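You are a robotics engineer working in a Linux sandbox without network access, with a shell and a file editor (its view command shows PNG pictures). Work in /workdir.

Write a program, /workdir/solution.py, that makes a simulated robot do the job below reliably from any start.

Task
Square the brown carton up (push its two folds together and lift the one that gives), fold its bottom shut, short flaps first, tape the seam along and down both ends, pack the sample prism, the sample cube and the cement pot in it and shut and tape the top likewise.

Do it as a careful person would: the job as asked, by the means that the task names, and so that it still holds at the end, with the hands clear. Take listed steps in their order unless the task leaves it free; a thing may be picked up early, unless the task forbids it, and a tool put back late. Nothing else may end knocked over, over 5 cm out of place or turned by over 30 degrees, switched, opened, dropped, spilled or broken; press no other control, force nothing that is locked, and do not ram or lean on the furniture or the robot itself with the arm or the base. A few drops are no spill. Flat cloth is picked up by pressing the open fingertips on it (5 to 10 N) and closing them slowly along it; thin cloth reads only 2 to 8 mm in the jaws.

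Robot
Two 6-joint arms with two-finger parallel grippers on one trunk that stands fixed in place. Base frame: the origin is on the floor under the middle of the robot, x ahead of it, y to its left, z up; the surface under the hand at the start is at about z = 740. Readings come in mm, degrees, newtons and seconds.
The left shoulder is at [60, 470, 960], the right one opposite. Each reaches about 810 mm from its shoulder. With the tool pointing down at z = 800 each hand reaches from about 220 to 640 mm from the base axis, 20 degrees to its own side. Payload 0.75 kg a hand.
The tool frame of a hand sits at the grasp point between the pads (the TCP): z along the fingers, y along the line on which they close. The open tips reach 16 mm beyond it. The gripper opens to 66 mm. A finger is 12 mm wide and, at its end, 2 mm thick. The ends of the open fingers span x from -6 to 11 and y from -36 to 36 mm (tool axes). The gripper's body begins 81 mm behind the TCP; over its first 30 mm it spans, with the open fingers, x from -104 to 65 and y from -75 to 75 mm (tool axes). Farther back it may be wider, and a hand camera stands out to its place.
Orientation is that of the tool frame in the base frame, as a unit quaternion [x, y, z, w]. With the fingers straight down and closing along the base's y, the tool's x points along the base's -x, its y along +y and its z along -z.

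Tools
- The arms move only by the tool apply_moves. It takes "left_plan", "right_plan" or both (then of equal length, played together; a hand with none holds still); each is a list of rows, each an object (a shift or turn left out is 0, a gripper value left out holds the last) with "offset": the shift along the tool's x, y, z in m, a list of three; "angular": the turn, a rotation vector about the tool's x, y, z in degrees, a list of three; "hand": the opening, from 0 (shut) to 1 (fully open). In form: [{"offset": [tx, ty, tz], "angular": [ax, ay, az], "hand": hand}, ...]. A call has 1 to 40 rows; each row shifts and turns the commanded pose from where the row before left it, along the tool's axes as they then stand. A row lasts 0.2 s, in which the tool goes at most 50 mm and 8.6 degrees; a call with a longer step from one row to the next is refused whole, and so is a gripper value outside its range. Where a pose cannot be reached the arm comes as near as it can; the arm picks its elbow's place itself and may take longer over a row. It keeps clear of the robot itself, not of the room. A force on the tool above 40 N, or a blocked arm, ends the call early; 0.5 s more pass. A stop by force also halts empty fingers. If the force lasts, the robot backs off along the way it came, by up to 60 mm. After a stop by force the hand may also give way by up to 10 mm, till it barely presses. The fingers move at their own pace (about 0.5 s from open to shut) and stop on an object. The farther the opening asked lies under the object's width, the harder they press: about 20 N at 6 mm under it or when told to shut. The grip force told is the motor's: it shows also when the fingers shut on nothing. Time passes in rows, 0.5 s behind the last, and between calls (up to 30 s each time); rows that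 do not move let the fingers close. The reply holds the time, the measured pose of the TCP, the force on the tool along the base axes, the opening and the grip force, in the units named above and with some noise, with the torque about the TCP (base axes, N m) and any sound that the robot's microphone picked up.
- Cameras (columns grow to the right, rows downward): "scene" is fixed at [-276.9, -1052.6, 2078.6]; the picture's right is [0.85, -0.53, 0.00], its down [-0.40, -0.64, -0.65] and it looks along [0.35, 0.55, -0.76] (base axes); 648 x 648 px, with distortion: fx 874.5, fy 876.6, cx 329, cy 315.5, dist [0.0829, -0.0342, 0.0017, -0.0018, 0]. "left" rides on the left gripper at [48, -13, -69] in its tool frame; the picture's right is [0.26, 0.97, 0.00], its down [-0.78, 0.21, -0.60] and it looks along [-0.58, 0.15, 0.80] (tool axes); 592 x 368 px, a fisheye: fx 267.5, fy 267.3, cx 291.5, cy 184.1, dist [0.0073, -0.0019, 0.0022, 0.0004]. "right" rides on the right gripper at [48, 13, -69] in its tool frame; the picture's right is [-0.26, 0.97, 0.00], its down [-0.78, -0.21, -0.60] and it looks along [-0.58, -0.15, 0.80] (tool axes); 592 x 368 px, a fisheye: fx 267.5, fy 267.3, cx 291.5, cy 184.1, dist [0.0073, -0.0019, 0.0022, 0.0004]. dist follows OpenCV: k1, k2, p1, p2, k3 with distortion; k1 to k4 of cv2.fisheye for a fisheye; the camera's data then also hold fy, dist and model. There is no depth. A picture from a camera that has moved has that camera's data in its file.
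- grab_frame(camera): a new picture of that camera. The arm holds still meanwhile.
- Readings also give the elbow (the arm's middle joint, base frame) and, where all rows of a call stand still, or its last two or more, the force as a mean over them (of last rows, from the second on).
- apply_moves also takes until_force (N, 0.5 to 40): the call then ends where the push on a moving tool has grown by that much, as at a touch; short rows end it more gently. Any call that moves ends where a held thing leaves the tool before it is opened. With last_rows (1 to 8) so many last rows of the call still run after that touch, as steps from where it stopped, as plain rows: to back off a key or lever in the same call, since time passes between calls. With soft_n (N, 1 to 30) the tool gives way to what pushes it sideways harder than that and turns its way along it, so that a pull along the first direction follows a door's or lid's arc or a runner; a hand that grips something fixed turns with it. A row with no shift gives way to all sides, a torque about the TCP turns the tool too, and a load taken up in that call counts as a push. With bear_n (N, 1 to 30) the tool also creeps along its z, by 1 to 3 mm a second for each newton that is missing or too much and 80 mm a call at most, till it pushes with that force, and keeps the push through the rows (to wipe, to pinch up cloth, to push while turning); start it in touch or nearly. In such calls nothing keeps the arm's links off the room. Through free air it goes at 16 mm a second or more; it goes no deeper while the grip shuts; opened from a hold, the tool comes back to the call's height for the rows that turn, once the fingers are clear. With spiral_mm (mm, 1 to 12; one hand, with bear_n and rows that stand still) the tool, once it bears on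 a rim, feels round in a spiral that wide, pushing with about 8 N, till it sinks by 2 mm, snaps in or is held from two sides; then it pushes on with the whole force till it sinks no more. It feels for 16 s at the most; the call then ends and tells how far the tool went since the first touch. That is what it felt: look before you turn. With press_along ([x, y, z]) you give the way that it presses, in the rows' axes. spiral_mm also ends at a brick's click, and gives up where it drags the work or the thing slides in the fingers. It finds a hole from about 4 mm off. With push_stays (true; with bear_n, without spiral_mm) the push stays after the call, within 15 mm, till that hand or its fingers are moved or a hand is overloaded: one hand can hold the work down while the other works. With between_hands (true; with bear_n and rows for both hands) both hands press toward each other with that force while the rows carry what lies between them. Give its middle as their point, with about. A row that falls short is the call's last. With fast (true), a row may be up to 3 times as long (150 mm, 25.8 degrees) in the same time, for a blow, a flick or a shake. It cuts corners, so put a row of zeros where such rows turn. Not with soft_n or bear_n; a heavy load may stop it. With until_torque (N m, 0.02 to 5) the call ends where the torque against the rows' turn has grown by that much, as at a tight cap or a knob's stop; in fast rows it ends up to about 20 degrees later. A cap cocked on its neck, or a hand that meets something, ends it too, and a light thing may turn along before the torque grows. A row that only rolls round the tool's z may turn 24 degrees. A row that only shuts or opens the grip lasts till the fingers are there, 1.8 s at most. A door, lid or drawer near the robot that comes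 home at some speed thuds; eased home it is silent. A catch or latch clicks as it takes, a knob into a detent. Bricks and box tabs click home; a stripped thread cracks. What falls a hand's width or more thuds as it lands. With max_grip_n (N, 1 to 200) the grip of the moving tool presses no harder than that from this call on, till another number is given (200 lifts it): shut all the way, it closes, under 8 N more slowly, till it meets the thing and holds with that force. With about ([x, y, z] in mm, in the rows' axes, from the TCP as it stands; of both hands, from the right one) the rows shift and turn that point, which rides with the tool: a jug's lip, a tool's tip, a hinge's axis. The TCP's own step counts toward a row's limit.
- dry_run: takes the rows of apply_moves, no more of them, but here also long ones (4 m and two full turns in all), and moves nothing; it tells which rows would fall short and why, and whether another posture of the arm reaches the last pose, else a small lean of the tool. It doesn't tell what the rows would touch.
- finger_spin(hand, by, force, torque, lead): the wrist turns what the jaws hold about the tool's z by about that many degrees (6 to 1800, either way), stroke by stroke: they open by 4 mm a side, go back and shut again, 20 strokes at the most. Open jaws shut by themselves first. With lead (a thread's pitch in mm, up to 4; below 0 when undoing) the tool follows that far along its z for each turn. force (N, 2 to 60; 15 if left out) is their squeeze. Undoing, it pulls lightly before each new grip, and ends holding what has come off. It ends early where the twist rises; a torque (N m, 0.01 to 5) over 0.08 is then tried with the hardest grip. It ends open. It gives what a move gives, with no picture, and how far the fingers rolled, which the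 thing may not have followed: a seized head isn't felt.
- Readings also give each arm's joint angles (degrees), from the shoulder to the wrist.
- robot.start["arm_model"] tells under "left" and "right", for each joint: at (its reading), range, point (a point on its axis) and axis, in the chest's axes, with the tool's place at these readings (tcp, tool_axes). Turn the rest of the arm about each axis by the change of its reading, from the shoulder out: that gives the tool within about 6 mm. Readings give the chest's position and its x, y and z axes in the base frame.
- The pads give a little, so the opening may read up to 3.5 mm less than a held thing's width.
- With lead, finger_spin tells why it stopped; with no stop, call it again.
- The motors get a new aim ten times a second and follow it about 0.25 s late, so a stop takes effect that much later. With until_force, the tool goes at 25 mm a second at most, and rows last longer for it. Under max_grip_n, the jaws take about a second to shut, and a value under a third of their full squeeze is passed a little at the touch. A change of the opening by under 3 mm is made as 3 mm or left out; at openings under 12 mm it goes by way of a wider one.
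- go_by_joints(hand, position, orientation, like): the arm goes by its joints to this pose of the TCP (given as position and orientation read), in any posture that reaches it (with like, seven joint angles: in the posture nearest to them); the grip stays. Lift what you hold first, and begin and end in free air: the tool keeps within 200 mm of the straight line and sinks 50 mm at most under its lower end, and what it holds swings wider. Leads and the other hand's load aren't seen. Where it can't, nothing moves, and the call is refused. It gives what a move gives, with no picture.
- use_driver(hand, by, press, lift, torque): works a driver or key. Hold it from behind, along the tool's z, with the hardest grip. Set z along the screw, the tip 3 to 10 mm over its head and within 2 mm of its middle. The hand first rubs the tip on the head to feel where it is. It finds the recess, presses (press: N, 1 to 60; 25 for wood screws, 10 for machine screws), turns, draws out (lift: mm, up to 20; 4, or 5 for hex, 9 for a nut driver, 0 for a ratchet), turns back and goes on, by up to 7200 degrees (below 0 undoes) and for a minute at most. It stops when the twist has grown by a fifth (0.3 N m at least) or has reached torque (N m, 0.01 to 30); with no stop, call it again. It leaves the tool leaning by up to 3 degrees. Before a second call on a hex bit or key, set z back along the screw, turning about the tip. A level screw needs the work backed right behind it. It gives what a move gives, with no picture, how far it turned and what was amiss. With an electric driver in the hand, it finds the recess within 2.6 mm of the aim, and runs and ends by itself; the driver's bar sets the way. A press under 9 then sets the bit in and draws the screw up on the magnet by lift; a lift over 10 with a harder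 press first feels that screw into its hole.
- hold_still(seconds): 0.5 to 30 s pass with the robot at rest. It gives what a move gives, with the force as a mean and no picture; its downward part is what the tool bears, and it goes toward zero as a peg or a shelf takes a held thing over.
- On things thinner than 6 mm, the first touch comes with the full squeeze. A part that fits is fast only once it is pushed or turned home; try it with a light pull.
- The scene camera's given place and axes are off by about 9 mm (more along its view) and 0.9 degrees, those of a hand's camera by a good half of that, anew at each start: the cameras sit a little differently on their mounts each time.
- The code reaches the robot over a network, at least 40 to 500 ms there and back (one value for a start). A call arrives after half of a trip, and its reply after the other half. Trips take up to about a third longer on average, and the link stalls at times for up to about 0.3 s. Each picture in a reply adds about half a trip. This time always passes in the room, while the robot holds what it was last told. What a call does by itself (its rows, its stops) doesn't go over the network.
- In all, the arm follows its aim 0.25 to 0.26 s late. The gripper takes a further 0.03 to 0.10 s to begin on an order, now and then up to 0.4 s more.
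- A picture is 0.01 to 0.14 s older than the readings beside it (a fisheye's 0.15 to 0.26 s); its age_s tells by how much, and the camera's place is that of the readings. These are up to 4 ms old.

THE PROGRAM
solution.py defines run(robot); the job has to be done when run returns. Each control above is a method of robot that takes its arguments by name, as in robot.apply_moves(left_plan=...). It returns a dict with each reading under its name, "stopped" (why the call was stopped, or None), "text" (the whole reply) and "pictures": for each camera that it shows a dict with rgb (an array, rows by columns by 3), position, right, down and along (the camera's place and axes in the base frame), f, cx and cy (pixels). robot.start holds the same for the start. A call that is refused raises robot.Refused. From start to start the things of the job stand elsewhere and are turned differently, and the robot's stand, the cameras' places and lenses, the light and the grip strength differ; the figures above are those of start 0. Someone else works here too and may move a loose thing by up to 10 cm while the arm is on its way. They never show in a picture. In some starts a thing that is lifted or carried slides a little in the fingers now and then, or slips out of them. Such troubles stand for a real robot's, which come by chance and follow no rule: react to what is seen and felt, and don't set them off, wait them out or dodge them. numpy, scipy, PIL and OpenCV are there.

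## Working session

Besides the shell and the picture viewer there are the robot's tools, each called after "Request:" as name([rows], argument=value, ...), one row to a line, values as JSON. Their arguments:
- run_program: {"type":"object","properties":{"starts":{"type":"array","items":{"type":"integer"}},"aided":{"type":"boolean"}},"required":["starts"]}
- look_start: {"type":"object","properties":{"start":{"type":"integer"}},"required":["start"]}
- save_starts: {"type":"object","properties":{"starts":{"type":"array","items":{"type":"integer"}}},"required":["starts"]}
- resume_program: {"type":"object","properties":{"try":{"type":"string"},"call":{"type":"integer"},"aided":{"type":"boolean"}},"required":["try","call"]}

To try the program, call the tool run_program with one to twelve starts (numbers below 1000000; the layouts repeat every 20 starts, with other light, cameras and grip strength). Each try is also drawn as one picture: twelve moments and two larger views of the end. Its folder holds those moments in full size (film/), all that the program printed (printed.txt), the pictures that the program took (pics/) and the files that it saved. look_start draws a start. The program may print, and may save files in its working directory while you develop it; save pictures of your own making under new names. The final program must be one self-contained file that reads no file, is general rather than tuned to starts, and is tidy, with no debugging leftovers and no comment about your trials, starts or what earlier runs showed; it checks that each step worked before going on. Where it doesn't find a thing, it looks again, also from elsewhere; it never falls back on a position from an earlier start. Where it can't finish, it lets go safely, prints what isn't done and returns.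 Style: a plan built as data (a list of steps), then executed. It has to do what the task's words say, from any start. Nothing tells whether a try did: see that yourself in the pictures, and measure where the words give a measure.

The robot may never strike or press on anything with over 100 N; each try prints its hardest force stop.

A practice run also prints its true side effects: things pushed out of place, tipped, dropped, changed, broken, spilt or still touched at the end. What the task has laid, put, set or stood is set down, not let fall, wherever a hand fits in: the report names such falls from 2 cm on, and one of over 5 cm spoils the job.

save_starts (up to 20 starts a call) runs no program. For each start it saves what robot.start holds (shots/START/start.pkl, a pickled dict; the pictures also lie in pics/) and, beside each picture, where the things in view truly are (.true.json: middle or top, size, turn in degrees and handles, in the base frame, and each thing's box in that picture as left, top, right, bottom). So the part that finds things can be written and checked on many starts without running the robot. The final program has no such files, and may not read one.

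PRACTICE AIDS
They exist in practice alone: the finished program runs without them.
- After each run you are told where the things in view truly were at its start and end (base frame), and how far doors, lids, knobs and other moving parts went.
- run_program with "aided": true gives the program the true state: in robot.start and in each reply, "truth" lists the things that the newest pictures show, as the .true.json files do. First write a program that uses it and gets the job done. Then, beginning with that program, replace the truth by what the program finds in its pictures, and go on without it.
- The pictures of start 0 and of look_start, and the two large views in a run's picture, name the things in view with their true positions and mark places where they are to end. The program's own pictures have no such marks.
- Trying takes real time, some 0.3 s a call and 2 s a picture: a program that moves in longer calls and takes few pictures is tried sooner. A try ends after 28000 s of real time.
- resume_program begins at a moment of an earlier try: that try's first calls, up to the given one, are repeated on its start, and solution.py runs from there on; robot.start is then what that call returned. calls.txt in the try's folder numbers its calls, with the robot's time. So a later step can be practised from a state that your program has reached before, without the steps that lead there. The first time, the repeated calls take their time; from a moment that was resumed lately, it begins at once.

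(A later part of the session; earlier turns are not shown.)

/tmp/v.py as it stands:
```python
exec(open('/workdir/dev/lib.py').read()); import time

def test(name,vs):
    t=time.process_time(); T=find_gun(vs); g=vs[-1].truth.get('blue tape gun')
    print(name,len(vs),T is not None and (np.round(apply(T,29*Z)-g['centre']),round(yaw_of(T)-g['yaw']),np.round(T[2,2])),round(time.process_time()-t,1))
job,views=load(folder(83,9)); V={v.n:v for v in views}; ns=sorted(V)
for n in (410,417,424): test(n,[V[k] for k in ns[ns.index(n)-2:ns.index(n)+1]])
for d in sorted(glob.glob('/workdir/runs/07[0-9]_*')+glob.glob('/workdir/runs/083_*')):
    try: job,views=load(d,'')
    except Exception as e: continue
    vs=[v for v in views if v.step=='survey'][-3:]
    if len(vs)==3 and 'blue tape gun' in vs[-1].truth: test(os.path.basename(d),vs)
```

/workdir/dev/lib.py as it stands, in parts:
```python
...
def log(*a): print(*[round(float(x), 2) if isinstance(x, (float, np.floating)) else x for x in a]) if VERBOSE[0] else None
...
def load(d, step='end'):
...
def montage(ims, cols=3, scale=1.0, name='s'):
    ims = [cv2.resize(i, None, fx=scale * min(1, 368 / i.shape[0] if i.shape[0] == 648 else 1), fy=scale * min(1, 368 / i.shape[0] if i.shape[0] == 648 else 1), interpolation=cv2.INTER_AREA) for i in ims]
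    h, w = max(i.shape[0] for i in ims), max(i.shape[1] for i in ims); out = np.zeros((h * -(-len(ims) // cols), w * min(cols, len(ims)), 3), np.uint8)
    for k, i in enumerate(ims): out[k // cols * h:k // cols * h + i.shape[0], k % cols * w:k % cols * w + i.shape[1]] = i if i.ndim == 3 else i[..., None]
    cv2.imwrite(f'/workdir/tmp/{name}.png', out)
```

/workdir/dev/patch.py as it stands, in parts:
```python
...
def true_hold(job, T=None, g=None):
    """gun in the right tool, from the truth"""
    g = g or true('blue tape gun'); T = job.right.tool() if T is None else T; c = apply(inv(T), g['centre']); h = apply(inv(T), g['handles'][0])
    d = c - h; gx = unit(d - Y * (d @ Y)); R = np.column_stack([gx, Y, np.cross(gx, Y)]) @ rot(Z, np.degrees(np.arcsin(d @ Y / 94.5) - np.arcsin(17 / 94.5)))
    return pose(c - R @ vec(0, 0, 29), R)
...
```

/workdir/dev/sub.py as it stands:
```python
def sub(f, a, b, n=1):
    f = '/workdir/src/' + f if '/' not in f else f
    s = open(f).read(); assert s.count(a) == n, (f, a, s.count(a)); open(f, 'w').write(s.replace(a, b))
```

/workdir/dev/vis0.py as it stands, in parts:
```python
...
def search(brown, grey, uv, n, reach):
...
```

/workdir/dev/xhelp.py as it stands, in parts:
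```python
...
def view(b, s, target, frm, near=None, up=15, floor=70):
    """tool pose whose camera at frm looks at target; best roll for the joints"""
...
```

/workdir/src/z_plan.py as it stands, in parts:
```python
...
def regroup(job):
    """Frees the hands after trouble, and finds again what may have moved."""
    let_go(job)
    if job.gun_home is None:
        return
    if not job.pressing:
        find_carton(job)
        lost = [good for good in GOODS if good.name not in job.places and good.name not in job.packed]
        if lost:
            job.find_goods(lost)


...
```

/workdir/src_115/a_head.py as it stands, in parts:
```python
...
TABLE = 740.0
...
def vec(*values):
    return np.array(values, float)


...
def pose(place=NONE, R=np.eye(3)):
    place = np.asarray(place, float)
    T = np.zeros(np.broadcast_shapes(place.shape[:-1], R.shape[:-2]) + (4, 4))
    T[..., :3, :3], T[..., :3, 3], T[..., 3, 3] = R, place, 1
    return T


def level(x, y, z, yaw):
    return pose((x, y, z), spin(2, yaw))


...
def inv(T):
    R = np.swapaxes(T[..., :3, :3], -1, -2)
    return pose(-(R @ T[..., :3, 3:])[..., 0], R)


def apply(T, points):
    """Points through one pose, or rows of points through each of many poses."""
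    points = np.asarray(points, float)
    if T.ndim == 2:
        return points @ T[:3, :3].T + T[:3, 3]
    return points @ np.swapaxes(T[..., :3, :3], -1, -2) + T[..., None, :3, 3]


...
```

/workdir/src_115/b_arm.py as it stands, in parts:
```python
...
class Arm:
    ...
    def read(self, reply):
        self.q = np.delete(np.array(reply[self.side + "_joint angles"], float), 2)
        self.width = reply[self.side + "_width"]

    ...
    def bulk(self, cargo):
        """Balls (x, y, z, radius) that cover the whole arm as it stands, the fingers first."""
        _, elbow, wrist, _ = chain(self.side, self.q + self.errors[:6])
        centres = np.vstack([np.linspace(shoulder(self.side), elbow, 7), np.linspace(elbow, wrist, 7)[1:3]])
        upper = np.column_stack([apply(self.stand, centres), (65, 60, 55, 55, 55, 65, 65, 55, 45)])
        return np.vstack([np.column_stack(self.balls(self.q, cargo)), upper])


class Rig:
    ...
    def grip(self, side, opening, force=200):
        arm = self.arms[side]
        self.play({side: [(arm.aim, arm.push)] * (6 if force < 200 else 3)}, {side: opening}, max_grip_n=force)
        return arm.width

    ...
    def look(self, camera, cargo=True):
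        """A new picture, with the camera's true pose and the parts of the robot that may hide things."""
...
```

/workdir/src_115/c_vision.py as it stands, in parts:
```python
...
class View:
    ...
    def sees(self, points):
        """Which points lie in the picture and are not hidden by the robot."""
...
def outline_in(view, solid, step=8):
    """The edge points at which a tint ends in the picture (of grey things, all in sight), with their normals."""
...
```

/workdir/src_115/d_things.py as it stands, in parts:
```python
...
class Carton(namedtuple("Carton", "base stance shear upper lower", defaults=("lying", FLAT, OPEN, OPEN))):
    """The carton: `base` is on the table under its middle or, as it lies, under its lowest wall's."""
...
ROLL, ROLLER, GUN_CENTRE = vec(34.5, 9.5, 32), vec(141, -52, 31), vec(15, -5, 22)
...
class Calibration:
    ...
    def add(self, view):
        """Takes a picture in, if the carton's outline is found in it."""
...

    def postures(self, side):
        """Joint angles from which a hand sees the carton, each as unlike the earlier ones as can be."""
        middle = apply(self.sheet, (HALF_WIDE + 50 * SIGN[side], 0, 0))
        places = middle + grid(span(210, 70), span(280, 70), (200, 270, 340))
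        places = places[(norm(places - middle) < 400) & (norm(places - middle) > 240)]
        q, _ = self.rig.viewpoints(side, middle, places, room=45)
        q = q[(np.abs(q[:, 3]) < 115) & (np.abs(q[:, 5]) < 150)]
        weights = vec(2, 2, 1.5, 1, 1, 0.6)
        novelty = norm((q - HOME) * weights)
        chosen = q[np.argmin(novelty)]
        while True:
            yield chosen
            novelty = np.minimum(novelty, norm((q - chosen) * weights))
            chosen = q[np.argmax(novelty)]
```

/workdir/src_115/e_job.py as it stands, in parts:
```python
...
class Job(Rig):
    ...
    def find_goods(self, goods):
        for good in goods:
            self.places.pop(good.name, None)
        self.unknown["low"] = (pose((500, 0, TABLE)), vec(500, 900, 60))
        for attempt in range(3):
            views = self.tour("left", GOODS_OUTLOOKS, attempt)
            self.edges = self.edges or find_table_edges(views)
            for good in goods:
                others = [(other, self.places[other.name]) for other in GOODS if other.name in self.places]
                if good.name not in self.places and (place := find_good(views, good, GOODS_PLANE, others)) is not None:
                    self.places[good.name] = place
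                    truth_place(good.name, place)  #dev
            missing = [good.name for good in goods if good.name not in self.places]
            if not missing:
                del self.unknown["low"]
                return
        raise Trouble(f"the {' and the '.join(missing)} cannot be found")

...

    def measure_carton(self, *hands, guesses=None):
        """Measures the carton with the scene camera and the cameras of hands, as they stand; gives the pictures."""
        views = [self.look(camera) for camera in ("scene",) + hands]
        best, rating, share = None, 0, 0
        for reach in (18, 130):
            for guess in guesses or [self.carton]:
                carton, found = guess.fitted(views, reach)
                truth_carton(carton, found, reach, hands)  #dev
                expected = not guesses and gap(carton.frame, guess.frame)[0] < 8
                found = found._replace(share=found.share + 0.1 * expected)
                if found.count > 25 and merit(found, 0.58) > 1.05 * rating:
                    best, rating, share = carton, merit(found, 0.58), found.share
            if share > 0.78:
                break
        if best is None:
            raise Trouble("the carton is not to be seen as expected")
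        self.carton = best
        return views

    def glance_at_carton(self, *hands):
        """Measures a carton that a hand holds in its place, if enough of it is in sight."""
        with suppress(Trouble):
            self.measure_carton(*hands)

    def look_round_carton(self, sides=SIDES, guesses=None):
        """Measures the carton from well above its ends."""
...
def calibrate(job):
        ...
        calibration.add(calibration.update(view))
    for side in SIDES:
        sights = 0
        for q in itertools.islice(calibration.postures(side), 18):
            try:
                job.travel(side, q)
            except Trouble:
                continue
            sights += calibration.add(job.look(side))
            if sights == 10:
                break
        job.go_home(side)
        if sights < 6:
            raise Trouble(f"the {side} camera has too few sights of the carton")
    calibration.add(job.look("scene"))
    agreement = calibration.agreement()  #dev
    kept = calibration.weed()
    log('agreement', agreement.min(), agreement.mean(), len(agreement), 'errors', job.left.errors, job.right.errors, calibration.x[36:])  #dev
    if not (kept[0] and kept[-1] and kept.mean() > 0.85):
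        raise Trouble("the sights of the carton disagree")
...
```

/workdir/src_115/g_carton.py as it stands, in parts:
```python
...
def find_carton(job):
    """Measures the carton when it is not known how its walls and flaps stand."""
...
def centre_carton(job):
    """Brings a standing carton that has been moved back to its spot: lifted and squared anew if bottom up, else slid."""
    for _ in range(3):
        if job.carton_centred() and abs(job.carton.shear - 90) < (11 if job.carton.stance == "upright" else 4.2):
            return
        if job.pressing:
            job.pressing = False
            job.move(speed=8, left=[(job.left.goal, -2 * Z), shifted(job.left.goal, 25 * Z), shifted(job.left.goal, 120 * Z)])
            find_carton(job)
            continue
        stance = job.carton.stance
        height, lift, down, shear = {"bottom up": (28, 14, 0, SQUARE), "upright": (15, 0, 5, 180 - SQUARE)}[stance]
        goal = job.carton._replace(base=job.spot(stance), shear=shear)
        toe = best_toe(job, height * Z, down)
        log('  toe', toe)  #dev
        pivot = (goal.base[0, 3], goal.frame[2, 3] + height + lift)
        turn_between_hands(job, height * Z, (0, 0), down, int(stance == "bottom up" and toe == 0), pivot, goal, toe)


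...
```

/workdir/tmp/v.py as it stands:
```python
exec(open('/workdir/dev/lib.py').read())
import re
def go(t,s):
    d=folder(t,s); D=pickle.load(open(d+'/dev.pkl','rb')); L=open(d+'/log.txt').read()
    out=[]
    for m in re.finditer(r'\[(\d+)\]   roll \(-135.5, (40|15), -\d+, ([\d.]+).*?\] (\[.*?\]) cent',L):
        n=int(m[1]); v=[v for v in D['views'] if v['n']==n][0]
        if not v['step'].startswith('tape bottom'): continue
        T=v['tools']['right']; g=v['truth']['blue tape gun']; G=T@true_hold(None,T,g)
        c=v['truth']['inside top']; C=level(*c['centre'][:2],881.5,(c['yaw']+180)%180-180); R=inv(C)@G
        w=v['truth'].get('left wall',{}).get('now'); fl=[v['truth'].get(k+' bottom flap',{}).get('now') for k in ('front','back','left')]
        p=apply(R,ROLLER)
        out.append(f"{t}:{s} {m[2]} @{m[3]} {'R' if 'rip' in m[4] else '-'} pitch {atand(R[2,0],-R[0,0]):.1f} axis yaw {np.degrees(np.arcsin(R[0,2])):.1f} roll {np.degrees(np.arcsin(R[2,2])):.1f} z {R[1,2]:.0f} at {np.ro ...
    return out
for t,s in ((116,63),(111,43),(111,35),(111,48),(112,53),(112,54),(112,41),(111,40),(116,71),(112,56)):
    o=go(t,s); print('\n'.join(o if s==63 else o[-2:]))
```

```bash
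cd /workdir && sed -i "s/c=v\['truth'\]\['inside top'\]; C=level(\*c\['centre'\]\[:2\],881.5,(c\['yaw'\]+180)%180-180)/c=v['truth']['brown carton']; sh=v['truth'].get('left wall',{}).get('now',88); C=level(*c['centre'][:2],881.5,c['yaw'])@pose((86.5*cosd(sh),86.5,0))/" tmp/v.py && python3 tmp/v.py
```

```text
116:63 15 @3 - pitch -78.0 axis yaw 1.8 roll 1.6 z 1 at [-134.   12.    2.] wall 87.7 flaps [87.6, 90.3, 91.0] w 88
116:63 15 @4 R pitch -76.7 axis yaw 1.9 roll 0.9 z 1 at [-136.   10.    5.] wall 87.7 flaps [87.6, 90.3, 91.0] w 88
116:63 40 @4.5 - pitch -74.0 axis yaw 3.6 roll 1.4 z 1 at [-135.   19.   33.] wall 87.7 flaps [87.6, 90.3, 91.0] w 88
116:63 40 @5.5 - pitch -74.1 axis yaw 3.3 roll 0.9 z 1 at [-133.   18.   33.] wall 87.7 flaps [87.6, 90.3, 91.0] w 88
116:63 40 @6.5 - pitch -73.4 axis yaw 3.4 roll 1.5 z 1 at [-135.   22.   33.] wall 87.7 flaps [87.6, 90.3, 91.0] w 88
116:63 40 @7.5 - pitch -74.0 axis yaw 3.4 roll 0.8 z 1 at [-132.   20.   33.] wall 87.7 flaps [87.6, 90.3, 91.0] w 88
116:63 40 @8.5 - pitch -73.4 axis yaw 3.8 roll 0.6 z 1 at [-133.   19.   36.] wall 87.7 flaps [87.6, 90.3, 91.0] w 89
116:63 15 @3 - pitch -78.6 axis yaw 3.1 roll 0.5 z 1 at [-134.   19.    9.] wall 87.8 flaps [87.5, 90.3, 90.7] w 89
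116:63 15 @4 - pitch -79.3 axis yaw 3.0 roll -0.1 z 1 at [-134.   19.   -1.] wall 87.8 flaps [87.5, 90.3, 90.7] w 89
116:63 15 @5 - pitch -78.6 axis yaw 3.5 roll 0.3 z 1 at [-133.   20.    9.] wall 87.8 flaps [87.5, 90.3, 90.7] w 89
116:63 15 @6 - pitch -78.7 axis yaw 3.4 roll 0.3 z 1 at [-134.   21.    2.] wall 87.8 flaps [87.5, 90.3, 90.7] w 89
116:63 15 @7 - pitch -78.6 axis yaw 3.5 roll 0.3 z 1 at [-133.   22.    1.] wall 87.8 flaps [87.5, 90.3, 90.7] w 89
116:63 15 @8 - pitch -78.6 axis yaw 4.2 roll 0.0 z 1 at [-133.   21.    9.] wall 87.8 flaps [87.5, 90.3, 90.7] w 89
111:43 15 @3 R pitch -76.7 axis yaw 2.4 roll 0.7 z 1 at [-136.    2.   14.] wall 87.7 flaps [87.4, 90.3, 90.1] w 88
111:43 40 @4.5 R pitch -73.4 axis yaw 3.2 roll 0.2 z 1 at [-134.    5.   44.] wall 87.7 flaps [87.4, 90.3, 90.1] w 89
111:35 40 @4.5 - pitch -72.0 axis yaw 0.6 roll 0.1 z 1 at [-134.    5.   35.] wall 87.7 flaps [87.0, 90.3, 90.5] w 89
111:35 40 @5.5 R pitch -71.3 axis yaw 0.7 roll -0.7 z 1 at [-134.    4.   38.] wall 87.7 flaps [87.0, 90.3, 90.5] w 90
111:48 15 @5 R pitch -77.3 axis yaw 2.5 roll 1.3 z 1 at [-134.    6.   16.] wall 88.7 flaps [88.1, 90.4, 91.5] w 88
111:48 40 @5.5 R pitch -74.8 axis yaw 3.0 roll 1.1 z 1 at [-132.    9.   37.] wall 88.7 flaps [88.1, 90.4, 91.5] w 88
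112:53 15 @4 R pitch -75.3 axis yaw 1.1 roll 1.0 z 1 at [-134.    3.   22.] wall 88.7 flaps [88.1, 90.4, 91.8] w 89
112:53 40 @4.5 R pitch -73.4 axis yaw 1.4 roll 0.1 z 1 at [-133.    4.   40.] wall 88.7 flaps [88.1, 90.4, 91.8] w 89
112:54 15 @3 R pitch -74.7 axis yaw 1.0 roll 0.4 z 1 at [-134.    5.   14.] wall 87.7 flaps [87.7, 90.3, 90.3] w 90
112:54 40 @4.5 R pitch -71.3 axis yaw 1.5 roll 0.0 z 1 at [-135.    5.   38.] wall 87.7 flaps [87.7, 90.3, 90.3] w 90
112:41 15 @3 R pitch -76.7 axis yaw 0.4 roll 2.0 z 1 at [-136.    9.   14.] wall 87.7 flaps [87.8, 90.3, 90.2] w 89
112:41 40 @4.5 R pitch -73.3 axis yaw 0.7 roll 1.8 z 1 at [-135.   12.   37.] wall 87.7 flaps [87.8, 90.3, 90.2] w 88
111:40 15 @3 R pitch -78.1 axis yaw 0.8 roll 0.9 z 1 at [-135.    4.    6.] wall 88.1 flaps [86.4, 90.3, 90.3] w 89
111:40 40 @4.5 R pitch -74.0 axis yaw 2.4 roll 0.2 z 1 at [-133.    8.   40.] wall 88.1 flaps [86.5, 90.3, 90.3] w 90
116:71 15 @3 R pitch -76.8 axis yaw 2.1 roll -0.3 z 1 at [-135.   -1.   13.] wall 88.2 flaps [87.4, 90.3, 90.4] w 89
116:71 40 @4.5 R pitch -73.4 axis yaw 2.6 roll -0.6 z 1 at [-135.   -1.   38.] wall 88.2 flaps [87.4, 90.3, 90.4] w 90
112:56 15 @3 R pitch -75.2 axis yaw 2.2 roll 0.9 z 1 at [-136.    3.   12.] wall 87.7 flaps [88.4, 90.3, 90.3] w 89
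112:56 40 @4.5 R pitch -71.9 axis yaw 2.5 roll -0.2 z 1 at [-134.    3.   41.] wall 87.7 flaps [88.4, 90.3, 90.3] w 90
```

```bash
cd /workdir && sed -n '86,146p' runs/116_start63/log.txt | grep "carton \|=====" | cut -c1-200; grep -n "def hold_seam" -A42 src/g_carton.py; sed -n 1,100p src/d_things.py
```

```text
[361] ===== stand clock 621 cpu 57
[376]   carton lying [332.62 -98.28] -89.74 shear 77.73 [ 7  2 -2  0] (18, 'lr', 270, 0.96) front wall [333. -98. 742.] | true cent [332.0, -96.0, 742.0] yaw -89.0 tilt 0 77.7 0 0 0 0
[382]   carton lying [332.52 -98.1 ] -89.55 shear 77.45 [ 7  2  0 -1] (18, 'lr', 231, 0.97) front wall [333. -98. 742.] | true cent [332.0, -96.0, 742.0] yaw -89.0 tilt 0 77.7 0 0 0 0
[394]   carton bottom up [ 334.14 -131.88] -91.39 shear 91.03 [0 0 0 0] (18, 'lr', 462, 0.94) front wall [ 247. -131.  882.] | true cent [246.0, -130.0, 881.0] yaw -91.0 tilt 90 90.8 0 0 0 0
[394] ===== centre bottom clock 688 cpu 60
[394] ===== shut bottom clock 688 cpu 60
[409]   carton bottom up [ 333.77 -132.37] -91.07 shear 90.72 [0 0 1 2] (18, 'lr', 263, 0.88) front wall [ 247. -132.  882.] | true cent [246.0, -130.0, 881.0] yaw -91.0 tilt 90 90.8 0 0 0 0
[436]   carton bottom up [ 332.29 -135.81] -89.13 shear 88.47 [-2 90  1 90] (18, 'lr', 290, 0.97) front wall [ 246. -135.  882.] | true cent [244.0, -134.0, 881.0] yaw -89.0 tilt 90 89.0 0 90 0 91
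[456]   carton bottom up [ 326.34 -135.41] -89.87 shear 88.0 [90 90 90 90] (18, 'lr', 111, 0.99) front wall [ 240. -133.  882.] | true cent [239.0, -131.0, 881.0] yaw -89.0 tilt 90 87.8 89 90 90 91
[468]   carton bottom up [ 325.89 -134.81] -89.81 shear 88.0 [90 90 90 90] (18, 'r', 197, 0.88) front wall [ 239. -132.  882.] | true cent [238.0, -131.0, 881.0] yaw -89.0 tilt 90 87.7 87 90 90 91
[468] ===== take gun clock 801 cpu 64
348:def hold_seam(job):
349-    """Slides the left fingertips from the near flap onto the seam, so that they hold both long flaps alone."""
350-    job.move(speed=6, right=on_flap(job, "right", FOLD_FAR, 90, 11))
351-    set_flaps(job, 90, NEAR, FAR)
352-    job.carton = job.carton._replace(shear=SQUARE if job.carton.stance == "bottom up" else 180 - SQUARE)
353-    job.glance_at_carton(*SIDES)
354-    across, ahead, nudge = FOLD_NEAR._replace(radius=92.5), job.carton.frame[:3, 1], 0.7
355-    job.move(speed=5, left=on_flap(job, "left", FOLD_NEAR, 84, 5))
356-    for angle, force in ((85, 4), (90, SEAM_FORCE)):
357-        T, push = on_flap(job, "left", across, angle, force)
358-        for _ in range(5):
359-            job.move(speed=5, left=(T, push + nudge * ahead))
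360-            log('  crossing', nudge, apply(inv(job.carton.frame), job.left.tip))  #dev
361-            short = (apply(T, FINGERTIP) - job.left.tip) @ ahead
362-            if short < 3:
363-                break
364-            nudge += min(0.15 * short, 1)
365-        nudge = min(nudge, 0.7) + np.clip(0.15 * short, -1.2, 0)
366-    job.move(speed=5, left=(T, push))
367-    job.move(speed=8, right=on_flap(job, "right", FOLD_FAR, 65)[0])
368-    job.shift("right", 70 * Z + 80 * job.carton.along)
369-    job.grip("right", 1)
370-    views = job.look_round_carton(("right",))
371-    tip = apply(inv(job.carton.frame), job.left.tip)
372-    log('  held', tip)  #dev
373-    if tip[2] > TOP + 7 or job.carton.shows_open(views, job.gun):
374-        raise Trouble("the long flaps are not held shut")
375-    job.pressing = True
376-
377-
378-def press_seam(job):
379-    """Sets the left fingertips on the seam of long flaps that tape holds already."""
380-    across = FOLD_NEAR._replace(radius=88)
381-    job.approach_at_spot(lambda _: {"left": on_flap(job, "left", across, 90, above=70)[0]})
382-    trim = job.settle("left", on_flap(job, "left", across, 90, above=14)[0], axes=(1, 1, 0))
383-    T, push = on_flap(job, "left", across, 90, SEAM_FORCE)
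384-    job.move(speed=5, left=[shifted(T, trim), (T, push)])
385-    job.pressing = True
386-
387-
388-SHORT_ANGLES, LONG_ANGLES = (0, 15, 30, 45, 60, 75, 90), (0, 8, 16, 24, 32, 42, 54, 66, 78, 88)
389-OVER_ANGLES, FAR_ENOUGH = (105, 120, 135, 146, 152, 152), 135
390-
# -------------------------------------------------------------------------------------- things

# The carton's frame sits in its middle: x toward the right wall, y toward the far wall, z along
# the tube. Walls and flaps are listed near, right, far, left.
HALF_LONG, HALF_WIDE, BOARD, FLAP = 120.0, 85.0, 3.5, 86.2
HINGES = vec(55.5, 52, 55.5, 52)
FLAT = 2.2                                              # the angle between the walls of the flat carton
SQUARE = 88.0                                           # that angle as shut flaps hold it
NEAR, RIGHT, FAR, LEFT = range(4)
OPEN, SHUT = np.zeros(4), np.full(4, 90.0)


def carton_shape(shear, upper=OPEN, lower=OPEN):
    wide = HALF_WIDE * heading(shear)
    corners = np.array([-HALF_LONG * X - wide, HALF_LONG * X - wide, HALF_LONG * X + wide, -HALF_LONG * X + wide])
    sides = np.roll(corners, -1, 0) - corners
    inward = np.cross(Z, unit(sides))
    walls = pose(corners + sides / 2 - inward * BOARD / 2, np.stack([unit(sides), inward, np.tile(Z, (4, 1))], -1))
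    frames, halves = [walls], [np.column_stack([norm(sides) / 2, [BOARD / 2] * 4, HINGES])]
    for end, angles in ((1, upper), (-1, lower)):
        frames.append(walls @ pose(end * HINGES[:, None] * Z, spin(0, -end * angles)) @ pose(end * FLAP / 2 * Z))
        halves.append(np.column_stack([norm(sides) / 2 - 2.5, [BOARD / 2] * 4, [FLAP / 2] * 4]))
    return Solid(np.vstack(frames), np.vstack(halves), ["brown"] * 12)


def nudged(T, x):
    """A level pose moved by x[0], x[1] on the table and turned by x[2] about its own origin."""
    return pose(T[:3, 3] + (x[0], x[1], 0), spin(2, x[2]) @ T[:3, :3])


def table_moves(T, reach, step, turn, turn_step):
    """Rigid moves of a thing at T over the table."""
    x = grid(span(reach, step), span(reach, step), span(turn, turn_step))
    return pose(T[:3, 3] + x * (1, 1, 0), spin(2, x[:, 2])) @ pose(-T[:3, 3])


class Carton(namedtuple("Carton", "base stance shear upper lower", defaults=("lying", FLAT, OPEN, OPEN))):
    """The carton: `base` is on the table under its middle or, as it lies, under its lowest wall's."""

    @property
    def frame(self):
        if self.stance == "lying":
            return self.base @ pose((HALF_WIDE * cosd(self.shear), 0, BOARD + HALF_WIDE * sind(self.shear)), spin(0, 90))
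        return self.base @ pose({"bottom up": 141.5, "upright": 58.0}[self.stance] * Z)

    @property
    def along(self):
        return self.base[:3, 0]

    @property
    def solid(self):
        return carton_shape(self.shear, self.upper, self.lower).at(self.frame)

    @property
    def bounds(self):
        return carton_shape(self.shear, self.upper, self.lower).bounds(self.frame)

    def varied(self, x):
        return self._replace(base=nudged(self.base, x), shear=self.shear + x[3], upper=self.upper + x[4:])

    def fitted(self, views, reach):
        """The carton as the pictures show it within `reach` of here, and the fit."""
        carton = self
        for far, turn in ((reach, 30), (18, 6))[reach <= 18:]:
            moves = table_moves(carton.frame, far, far / 9, turn, turn / 4)
            carton = carton._replace(base=moves[sweep(views, carton.solid, moves, far / 9)] @ carton.base)
        tube = self.shear != FLAT
        free = np.r_[1, 1, 1, tube and self.upper[NEAR] != 90 and self.lower[NEAR] != 90, tube & (self.upper != 90)]
        found = fit(views, lambda x: carton.varied(x * free).solid, (8, 8, 4, 6, 3, 3, 3, 3), slack=2)
        return carton.varied(found.x * free), found

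    def flap_frame(self, flap, angle):
        """On an upper flap's hinge: x along it, z along the flap, y the way in which it folds."""
        return self.solid.frames[flap] @ pose(HINGES[flap] * Z, spin(0, -angle))

    def shows_open(self, views, gun):
        """Whether the pictures show brown where a long flap that is taken for shut would stick out if it were not."""
        body = self.solid if gun is None else self.solid + GUN.at(gun)
        body.halves += 4
        for flap, angle in itertools.product((NEAR, FAR), range(5, 80, 10)):
            points, shares = apply(self.flap_frame(flap, angle), grid(span(110, 10), (0,), range(15, 85, 7))), []
            for view in views:
                eye = view.T[:3, 3]
                uv = view.project(points[view.sees(points) & np.isinf(body.cast(eye, unit(points - eye))[0])])
                if len(uv) > 7:
                    shares.append(np.mean((view.sample("brown", uv) > 0.075) & (view.sample("light", uv) > 0.15)))
            log('   raised?', flap, angle, np.round(shares, 2))  #dev
            if shares and min(shares) > 0.8:
                return True
        return False


def find_sheet(views):
    """Roughly where the flat carton lies."""
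    plane = TopView((0, 800), (-700, 400), 6)
    brown = plane.votes(views, "brown", TABLE + 5, 0.075)
    score, x, y, yaw = plane.peaks(range(-180, 0, 3), lambda yaw: plane.respond(
        brown, yaw, 300, lambda u, v: contrast(rectangle(u, v, 205, 142), rectangle(u, v, 235, 172))))[0]
    log('sheet score', score)  #dev
    if score < 0.25:
```

```bash
cd /workdir && cat > dev/lat2.py <<'E'
exec(open('/workdir/dev/lib.py').read())
import re,sys
num=lambda s:[float(x) for x in re.findall(r'-?\d+\.?\d*',s)]
ALL=[]
for t in sys.argv[1:]:
  for d in sorted(glob.glob(f'/workdir/runs/{int(t):03d}_start*')):
    D=pickle.load(open(d+'/dev.pkl','rb')); V={v['n']:v for v in D['views']}; row=None; last=None
    for l in open(d+'/log.txt'):
        n=re.match(r'\[(\d+)\]',l); n=n and int(n[1])
        if '=====' in l:
            if row and len(row)>1: print(row[0],' '.join(f'{np.mean(row[1][k]):3.0f}' if row[1].get(k) else '  .' for k in 'ABCDEFG'),*row[2:]); ALL.append([np.mean(row[1].get(k,[np.nan])) for k in 'ABCDEFG'])
            row=[f'{t}:{d.split("start")[1]} {l.split()[3][0]}',{}] if '===== tape' in l else None
        m=re.search(r'carton (bottom up|upright) \[(.*?)\] (\S+) .*\((\d+), \'(\w*)\', (\d+), (\S+)\) front wall \[(.*?)\] \| true cent \[(.*?)\] yaw (\S+)',l)
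        if m and m[4]=='18':
            e,tr=num(m[8]),num(m[9]); dy=(float(m[3])-float(m[10])+90)%180-90
            txt=f'{e[0]-tr[0]:.0f},{e[1]-tr[1]:.0f},{dy:.1f}'
            if row:
                if len(row)==2: row.append(f'| before {last}')
                row.append(f'| {m[6]} {m[7]}: {txt}')
            last=txt
        m=re.search(r'roll \((\S+), (\S+), (\S+), ',l)
        if m and row and n in V:
            a,h=float(m[1]),float(m[2]); v=V[n]; T=v['tools']['right']; g=v['truth']['blue tape gun']; c=v['truth']['brown carton']
            if g['time']!=n: continue
            G=T@true_hold(None,T,g); sh=v['truth'].get('left wall',{}).get('now',88); yaw=(c['yaw']+180)%180-180
            up=row[0][-1]=='t'; C=level(*c['centre'][:2],0,yaw)@pose((0,-86.5 if up else 86.5,0)); p=apply(inv(C)@G,ROLLER)
            k='A' if a<-130 and h<20 else 'B' if a<-130 and h<=50 else None if a<-110 else 'C' if a<-50 else 'D' if a<50 else 'E' if a<115 else None if a<130 or a>140 or h>40 else 'F' if h>20 else 'G'
            if k: row[1].setdefault(k,[]).append(p[1])
A=np.array(ALL); print('mean',np.nanmean(A,0),'sd',np.nanstd(A,0))
E
python3 dev/lat2.py 111 112 116
```

```text
111:21 b   5   9   5   7   4   0   3 | before -5,5,0.0 | 25 0.83: -5,4,0.5 | 119 0.86: -2,5,-0.4
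111:21 t   1   5   5   5   3   1   4 | before -6,4,0.0 | 15 1.0: -7,10,1.3 | 94 0.9: -4,6,-0.2
111:34 b   8  10   5   3   3  -5  -4 | before 1,0,0.7 | 136 0.9: 1,1,0.5 | 165 0.95: 2,2,0.4
111:34 t   2   3   2   2   2  -2   1 | before 0,2,1.0 | 119 0.95: 0,1,0.7 | 139 0.96: 1,1,0.6
111:35 b   4   4   4   5   3  -3   5 | before 6,-1,0.5 | 100 0.92: 7,-4,1.0 | 128 0.93: 7,-2,1.3
111:35 t  -0   1   2   1   2  -2   2 | before 6,-1,-0.3 | 89 0.97: 7,1,-0.1 | 95 0.98: 7,2,-0.0
111:37 b   4   5   2   2  -2  -5  -4 | before 6,4,-0.3 | 138 0.98: 6,5,-0.2 | 163 0.96: 5,4,-0.1
111:37 t   3  -3   0  -0  -4  -6  -4 | before 5,1,0.5 | 112 0.96: 4,0,0.5 | 126 0.91: 6,0,0.5
111:40 b   4  11  10   6   2  -3  -1 | before -3,-3,0.2 | 72 0.71: 0,0,-1.2 | 101 0.82: -3,-4,0.3
111:40 t   6  11   5   3  -2  -6  -4 | before -4,-2,0.3 | 66 0.78: -2,-1,0.2 | 72 0.86: -6,-1,-0.0
111:43 b   2   5   5   1  -3  -1  -2 | before 3,-1,-1.0 | 108 0.74: 4,0,-1.3 | 164 0.95: 3,0,-0.8
111:43 t   0  -4  -0  -1  -1  -4  -2 | before 2,-4,-0.5 | 116 0.98: 2,-4,-0.4 | 135 0.96: 2,-4,-0.5
111:44 b   9   9   7   4   1  -5  -5 | before 1,-1,-0.8 | 127 0.97: 3,-1,-0.9 | 149 1.0: 2,0,-0.6
111:44 t   2   1   4   2  -1  -6  -3 | before 1,-2,-0.3 | 110 1.0: 1,-2,-0.3 | 125 0.99: 1,-2,-0.5
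111:45 b   5  10   3   4   1   1   2 | before -2,0,-0.0 | 87 0.97: 0,0,-0.3 | 78 0.93: -1,0,0.5
111:45 t  -1   2   3   1  -1  -2   0 | before -3,-1,0.1 | 25 0.83: -9,10,3.0 | 44 0.85: -2,2,-0.3
111:46 b   2   2   5   3  -2  -5  -5 | before 0,2,-0.7 | 134 0.93: 1,3,-0.7 | 158 0.98: 2,3,-0.8
111:46 t  -0  -2   1   0  -0  -9  -8 | before 1,-1,-0.0 | 116 0.94: 1,-3,-0.1 | 124 0.9: 1,-3,-0.1
111:48 b   5  12   6   6   1  -0  -1 | before 0,-1,-1.0 | 134 0.94: 1,-1,-1.0 | 169 1.0: 1,-1,-0.8
111:48 t   4   2   4   3  -2  -2   0 | before 0,-4,-0.1 | 117 0.99: 0,-4,-0.2 | 129 0.93: 0,-4,-0.2
111:49 b   3   5   4   3   2  -5  -3 | before 2,6,0.4 | 131 0.89: 2,6,0.5 | 154 0.9: 2,6,0.3
111:49 t   3   2   1   0   3  -7  -4 | before 3,4,0.3 | 106 0.9: 1,4,0.9 | 128 0.92: 2,4,0.6
111:59 b   1   4   2   2   1  -2   0 | before -1,1,-0.4 | 76 0.83: 0,0,-0.3 | 108 0.96: -1,0,-0.1
111:59 t  -5   2  -2  -2  -2  -5  -2 | before -2,0,0.0 | 86 0.97: -2,2,-0.1 | 73 0.92: -3,2,-0.2
112:41 b   9  11   7   7   4   1  -1 | before -6,1,0.8 | 131 0.89: -6,3,0.9 | 157 0.96: -6,3,0.7
112:41 t   5   0   4   3   2   0   0 | before -7,4,0.8 | 117 0.99: -7,3,1.0 | 135 0.99: -6,3,0.8
112:42 b   2   4   6   0   2   7   6 | before -3,2,-0.0 | 71 0.81: -1,-1,-0.5 | 84 0.93: -3,-1,0.7
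112:42 t  -1   3   2  -1  -2   3   4 | before -5,4,0.3 | 77 0.91: -5,5,0.6 | 73 0.86: -5,4,0.3
112:47 b   5   9   4   4   5  -1  -1 | before 9,0,-0.2 | 31 0.86: 7,4,-2.3 | 107 0.96: 9,-1,0.1
112:47 t   3   5   3   3   3  -2   2 | before 8,0,0.4 | 26 0.74: 5,-6,-2.4 | 83 0.84: 7,1,0.6
112:50 b   5   9   5   4   0   0   0 | before 2,5,-0.0 | 138 0.89: 3,5,0.0 | 174 0.98: 2,5,-0.0
112:50 t   0   2   2   1  -1  -1   1 | before 2,4,0.3 | 115 0.99: 1,4,0.3 | 127 0.95: 1,3,0.2
112:51 b   6  10   8   5   6  -3  -2 | before 1,-2,-1.4 | 134 0.92: 2,0,-1.2 | 168 1.0: 2,-1,-1.0
112:51 t   2   3   4   4   1  -1   1 | before 1,-5,-1.1 | 122 0.99: 1,-3,-0.8 | 139 1.0: 2,-3,-1.0
112:52 b   1   4   5   5  -1   0  -0 | before 1,-2,-0.3 | 131 0.92: 0,-2,-0.4 | 154 0.94: 0,-2,-0.4
112:52 t  -5  -3   3   4   0  -4  -1 | before -1,-6,-0.3 | 111 0.91: -1,-6,-0.3 | 132 0.94: -1,-5,-0.3
112:53 b   2   7   3   2  -0  -1  -0 | before -3,0,0.0 | 115 0.85: -2,0,-0.2 | 155 0.91: -2,1,-0.4
112:53 t   1  -2  -1   0   2   5  -1 | before -2,0,0.2 | 113 0.92: -4,-1,0.8 | 133 0.9: -3,-1,0.5
112:54 b   5   6   1   2   2   0  -1 | before 4,3,-0.2 | 123 0.86: 3,1,0.2 | 152 0.94: 4,2,-0.2
112:54 t  -3  -4  -1   2   1   1   3 | before 2,4,0.5 | 115 0.98: 2,2,0.5 | 143 0.99: 2,2,0.4
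112:55 b   4  10   5   6   5   5   4 | before 7,5,0.2 | 81 0.86: 9,4,0.8 | 116 0.91: 8,3,1.1
112:55 t   3   7   3   5   5   2   3 | before 7,3,0.5 | 50 0.93: 7,6,0.4 | 82 0.87: 7,6,0.5
112:56 b   3   3   4   2   1  -4  -4 | before 1,-4,-0.6 | 134 0.94: 2,-4,-0.7 | 157 0.97: 2,-4,-0.8
112:56 t  -2  -2   3   3  -2  -3  -1 | before 1,-6,-0.5 | 116 0.99: 1,-7,-0.6 | 129 0.97: 1,-7,-0.8
112:57 b   1   5   6   1   0  -0   0 | before 2,2,0.3 | 124 0.93: 3,4,-0.0 | 151 0.92: 4,4,-0.2
112:57 t   2   2   3   2   2  -4  -2 | before 4,2,0.1 | 107 0.94: 4,3,0.6 | 122 0.91: 4,3,0.3
112:58 b   7   6   3   1   1  -1  -3 | before 0,0,0.1 | 143 0.95: 0,-1,0.1 | 167 0.95: 1,0,-0.0
112:58 t   0  -2   1   1   0  -0   1 | before 0,-2,0.1 | 120 0.99: 0,-3,0.1 | 135 0.94: 0,-3,0.1
116:62 b  11  23   .   .   .   .   . | before -3,3,-0.3 | 110 0.82: -1,7,0.5
116:63 b  11  19   .   .   .   .   . | before 1,-1,-0.8 | 26 0.6: 7,-1,-2.1
116:65 b   3   6   2   6   3  -1   2 | before -3,2,0.4 | 35 0.76: -2,2,1.1 | 96 0.97: -3,1,0.5
116:71 b  -1   0   1   0   1   1  -1 | before 1,-2,-0.5 | 103 0.9: 1,-2,-0.5 | 129 0.98: 1,-5,-0.2
mean [ 2.84  4.76  3.37  2.64  0.97 -1.65 -0.5 ] sd [3.37 5.28 2.38 2.11 2.25 3.17 2.8 ]
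```

```bash
cd /workdir && sed -n '127,176p' src/d_things.py; sed -n 100,111p src/d_things.py; ls runs/115_start71/pics | grep png | tail -8; grep -n "def bulk" -A12 src/b_arm.py; grep -n "def travel" -A40 src/b_arm.py; grep -n "def go_home" -A10 src/b_arm.py
```

```text
def fit_on_table(views, solid, guess, reach=0, close=False):
    """A solid's pose on the table near a guess, which may be off by `reach`; and the fit."""
    if reach:
        moves = table_moves(guess, reach, reach / 7, 10, 2.5)
        guess = moves[sweep(views, solid.at(guess), moves, reach / 7)] @ guess
    reaches, step, slack = ((5, 3, 2), 4, 1) if close else ((7, 4, 3), 6, 0)
    found = fit(views, lambda x: solid.at(nudged(guess, x)), (8, 8, 8), reaches, step, slack)
    return nudged(guess, found.x), found


def good_candidates(views, good, plane):
    """Poses at which the pictures show something like a good's top."""
    top = TABLE + 2 * good.half[2]
    if good is POT:
        red = plane.votes(views, "red", top, 0.08)
        found = plane.peaks([0], lambda yaw: plane.respond(
            red, yaw, 45, lambda u, v: contrast(np.hypot(u, v) < 25, np.hypot(u, v) < 42)), 2)
    else:
        grey = np.clip(plane.median(views, "grey", top), -0.1, 0.16)
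        a, b = good.half[:2]

        def edge(normal, half, other):
            def weigh(u, v):
                depth, along = half - (u, v, -u, -v)[normal], (v, u)[normal % 2]
                strip = (np.abs(along) < other - 2) & (np.abs(depth) < 9)
                return contrast(strip & (depth > 2), strip & (depth < -2))
            return weigh

        def score_at(yaw):
            sides = [plane.respond(grey, yaw, a + 20, edge(k, *((a, b), (b, a))[k % 2])) for k in range(4)]
            return np.minimum(np.array(sides), 0.03).sum(0) + np.min(sides, 0)

        found = plane.peaks(range(0, 180 if a > b else 90, 5), score_at, 4)
    return [level(x, y, TABLE, yaw) for _, x, y, yaw in found]


def find_good(views, good, plane, others=()):
    """A good's pose on the table, or None; `others` are (good, pose) of those known to lie elsewhere."""
    best, place = 0.5, None
    for guess in good_candidates(views, good, plane):
        T, found = fit_on_table(views, good.solid, guess)
        log('   candidate', good.name, T[:2, 3], yaw_of(T), found.count, found.share)  #dev
        apart = all(box_distance(P, other.half, T[:3, 3]) > good.half[1] - 6 for other, P in others)
        if apart and found.count >= 14 and found.share > best:
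            best, place = found.share, T
    return place


def leaning(slope, roll):
    if score < 0.25:
        raise Trouble("the flat carton is not to be seen")
    return level(x, y, TABLE, yaw) @ pose(-HALF_WIDE * X)


# A good's frame stands on the table under its middle; the hand closes along its y.
Good = namedtuple("Good", "name half weight solid")
PRISM = Good("sample prism", vec(80, 20, 20), 5.5, block((0, 0, 20), (80, 20, 20), "grey"))
CUBE = Good("sample cube", vec(25, 25, 25), 2.7, block((0, 0, 25), (25, 25, 25), "grey"))
POT = Good("cement pot", vec(27, 27, 23), 1.0, drum((0, 0, 43), 26.2, 2.9, "red") + drum((0, 0, 19), 25.5, 19, "", 4))
GOODS = (POT, PRISM, CUBE)

582_left.png
585_left.png
587_scene.png
591_left.png
594_left.png
597_left.png
600_left.png
603_left.png
182:    def bulk(self, cargo):
183-        """Balls (x, y, z, radius) that cover the whole arm as it stands, the fingers first."""
184-        _, elbow, wrist, _ = chain(self.side, self.q + self.errors[:6])
185-        centres = np.vstack([np.linspace(shoulder(self.side), elbow, 7), np.linspace(elbow, wrist, 7)[1:3]])
186-        upper = np.column_stack([apply(self.stand, centres), (65, 60, 55, 55, 55, 65, 65, 55, 45)])
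187-        return np.vstack([np.column_stack(self.balls(self.q, cargo)), upper])
188-
189-
190-class Rig:
191-    """Moves both arms, takes pictures and keeps free travel clear of the known things."""
192-
193-    def __init__(self, robot):
194-        self.robot = robot
360:    def travel(self, side, goal, wrist_up=False):
361-        """Takes an arm through free air to joint angles or to a tool pose."""
362-        arm = self.arms[side]
363-        q = arm.joints(goal, wrist_up) if goal.ndim == 2 else goal
364-        if joint_margin(q) < 0.5:
365-            raise Trouble(f"the {side} arm cannot reach {np.round(goal[:3, 3]) if goal.ndim == 2 else 'that posture'}")
366-        fault = Trouble(f"no free way for the {side} arm")
367-        for attempt in range(3):
368-            stops = next(itertools.islice(self.route(side, q), attempt, None), None)
369-            if stops is None:
370-                break
371-            try:
372-                for stop in stops:
373-                    (self.carry if len(arm.cargo) else self.stride)(side, stop)
374-                return
375-            except Trouble as trouble:
376-                fault = trouble
377-                if len(arm.cargo):
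378-                    break
379-        raise fault
380-
381-    def stride(self, side, q, longest=1.0):
382-        """Goes straight to joint angles in swings; a swing that is refused is made in shorter ones, or in rows."""
383-        arm = self.arms[side]
384-        length = (np.abs(q - arm.aim) / vec(50, 40, 40, 100, 70, 180)).max() + 1e-6
385-        parts = int(np.ceil(length / longest))
386-        for stop in np.linspace(arm.aim, q, parts + 1)[1:]:
387-            try:
388-                self.swing(side, stop)
389-            except Refusal:
390-                if length / parts > 0.3:
391-                    self.stride(side, stop, 0.51 * length / parts)
392-                elif easy(np.linspace(arm.aim, stop, 5)).all():
393-                    self.carry(side, stop)
394-                else:
395-                    raise
396-
397-    def carry(self, side, q):
398-        """Like stride, but in slow rows, for a hand that holds something."""
399-        start = self.arms[side].aim
400-        poses = forward(side, np.linspace(start, q, 21))
405:    def go_home(self, *sides):
406-        for side in sides or SIDES:
407-            self.travel(side, HOME)
408-
409-    def look(self, camera, cargo=True):
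410-        """A new picture, with the camera's true pose and the parts of the robot that may hide things."""
411-        if camera in SIDES:
412-            self.call("hold_still", seconds=0.5)
413-        view = View(self.call("grab_frame", camera=camera)["pictures"][camera])
414-        hiding = [arm.bulk(cargo) for arm in self.arms.values()]
415-        if camera in SIDES:
```

```bash
cd /workdir && cat > tmp/v.py <<'E'
exec(open('/workdir/dev/lib.py').read())
fs=sorted(glob.glob('/workdir/runs/115_start71/pics/*.png'),key=lambda f:int(os.path.basename(f).split('_')[0]))
ims=[]
for f in fs[-12:-6]:
    im=cv2.imread(f); cv2.putText(im,os.path.basename(f),(4,16),0,.5,(0,255,255),1); ims.append(im)
montage(ims,2)
E
python3 tmp/v.py
```

```text
(no output)
```

View /workdir/tmp/s.png

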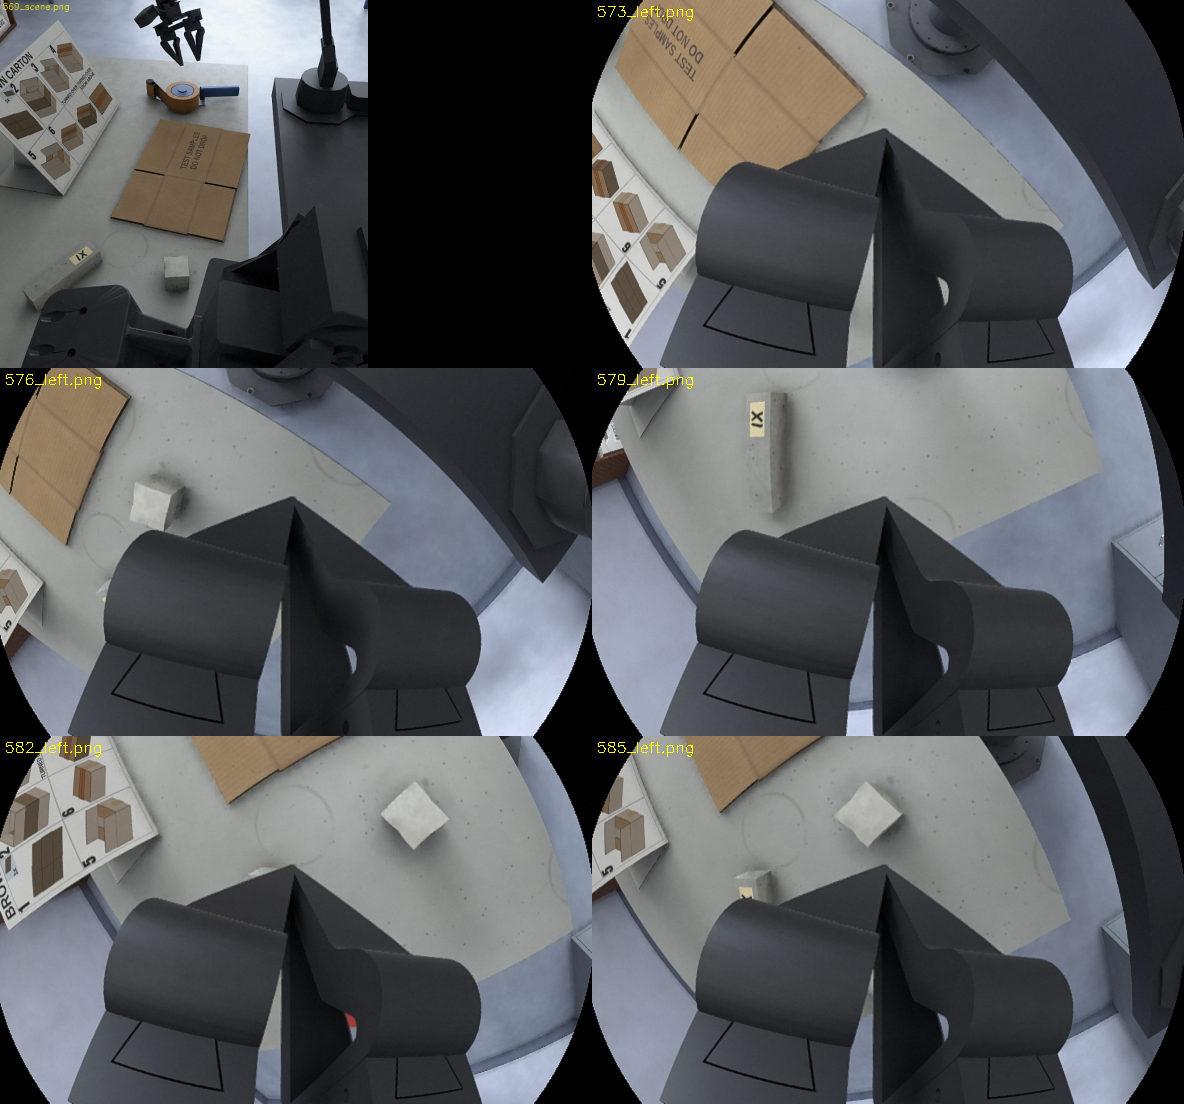

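```bash
cd /workdir && cat dev/sub.py; diff <(sed -n '/^def pull_in/,/^def take/p' src_111/f_goods.py) /dev/null | grep "job.move"; cat > tmp/e.py <<'E'
exec(open('/workdir/dev/sub.py').read())
sub('e_job.py','''    def measure_carton(self, *hands, guesses=None):''','''    def measure_carton(self, *hands, guesses=None, least=25):''',1)
sub('e_job.py','''if found.count > 25 and merit''','''if found.count > least and merit''',1)
sub('e_job.py','''            self.measure_carton(*hands)

''','''            self.measure_carton(*hands, least=55)

''',1)
sub('e_job.py','''        self.unknown["low"] = (pose((500, 0, TABLE)), vec(500, 900, 60))
        for attempt''','''        self.unknown["low"] = (pose((500, 0, TABLE)), vec(500, 900, 60))
        self.grip("left", 1)
        for attempt''',1)
sub('e_job.py','''            sights += calibration.add(job.look(side))
''','''            sights += calibration.add(job.look(side))
            if calibration.more_in_sight(views[0]):
                calibration.add(job.look("scene"))
''',1)
sub('d_things.py','''    def postures(self, side):''','''    def more_in_sight(self, scene):
        """Whether the arms now leave the scene camera a part of the outline that none of its pictures has shown."""
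        solid, now = Carton(self.sheet).solid, copy(scene)
        now.hiding = np.vstack([arm.bulk(False) for arm in self.rig.arms.values()])
        line = outline_in(now, solid, 12)
        points = solid.points(line.box, line.local)
        shown = np.any([view.sees(points) for view, _, _ in self.sights if view.camera == scene.camera], 0)
        return np.sum(~shown) > 8 if shown.ndim else True

    def postures(self, side):''',1)
sub('z_plan.py','''    if not job.pressing:
        find_carton(job)''','''    if job.pressing:
        with suppress(Trouble):
            job.look_round_carton(("right",))
    else:
        find_carton(job)''',1)
E
python3 tmp/e.py; head -30 src/a_head.py
```

```text
def sub(f, a, b, n=1):
    f = '/workdir/src/' + f if '/' not in f else f
    s = open(f).read(); assert s.count(a) == n, (f, a, s.count(a)); open(f, 'w').write(s.replace(a, b))
<     job.move(speed=8, left=(shifted(on_top(), trim), -8 * Z))
<     job.move(speed=8, left=[(shifted(on_top(part), trim), 3.5 * unit(pull) - 8 * Z) for part in np.linspace(0, 1, 6)])
<     job.move(speed=8, left=[on_top(1), on_top(1, 70)])
"""Erects a carton, tapes its bottom, packs three goods in it, then shuts and tapes its top.

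The job is the list PLAN at the end of this file; run() works through it. Lengths are in mm,
angles in degrees, forces in N; a pose is a 4 x 4 matrix, in the base frame unless said otherwise.
"""
import itertools
from collections import Counter, namedtuple
from contextlib import suppress
from functools import lru_cache

import cv2
import numpy as np
from scipy import ndimage
from scipy.spatial.transform import Rotation

TABLE = 740.0
X, Y, Z = np.eye(3)
NONE = np.zeros(3)


class Trouble(Exception):
    """A step did not go as meant."""


class Refusal(Trouble):
    """The robot refused a call, and nothing has moved."""


# ------------------------------------------------------------------------------------ geometry
```

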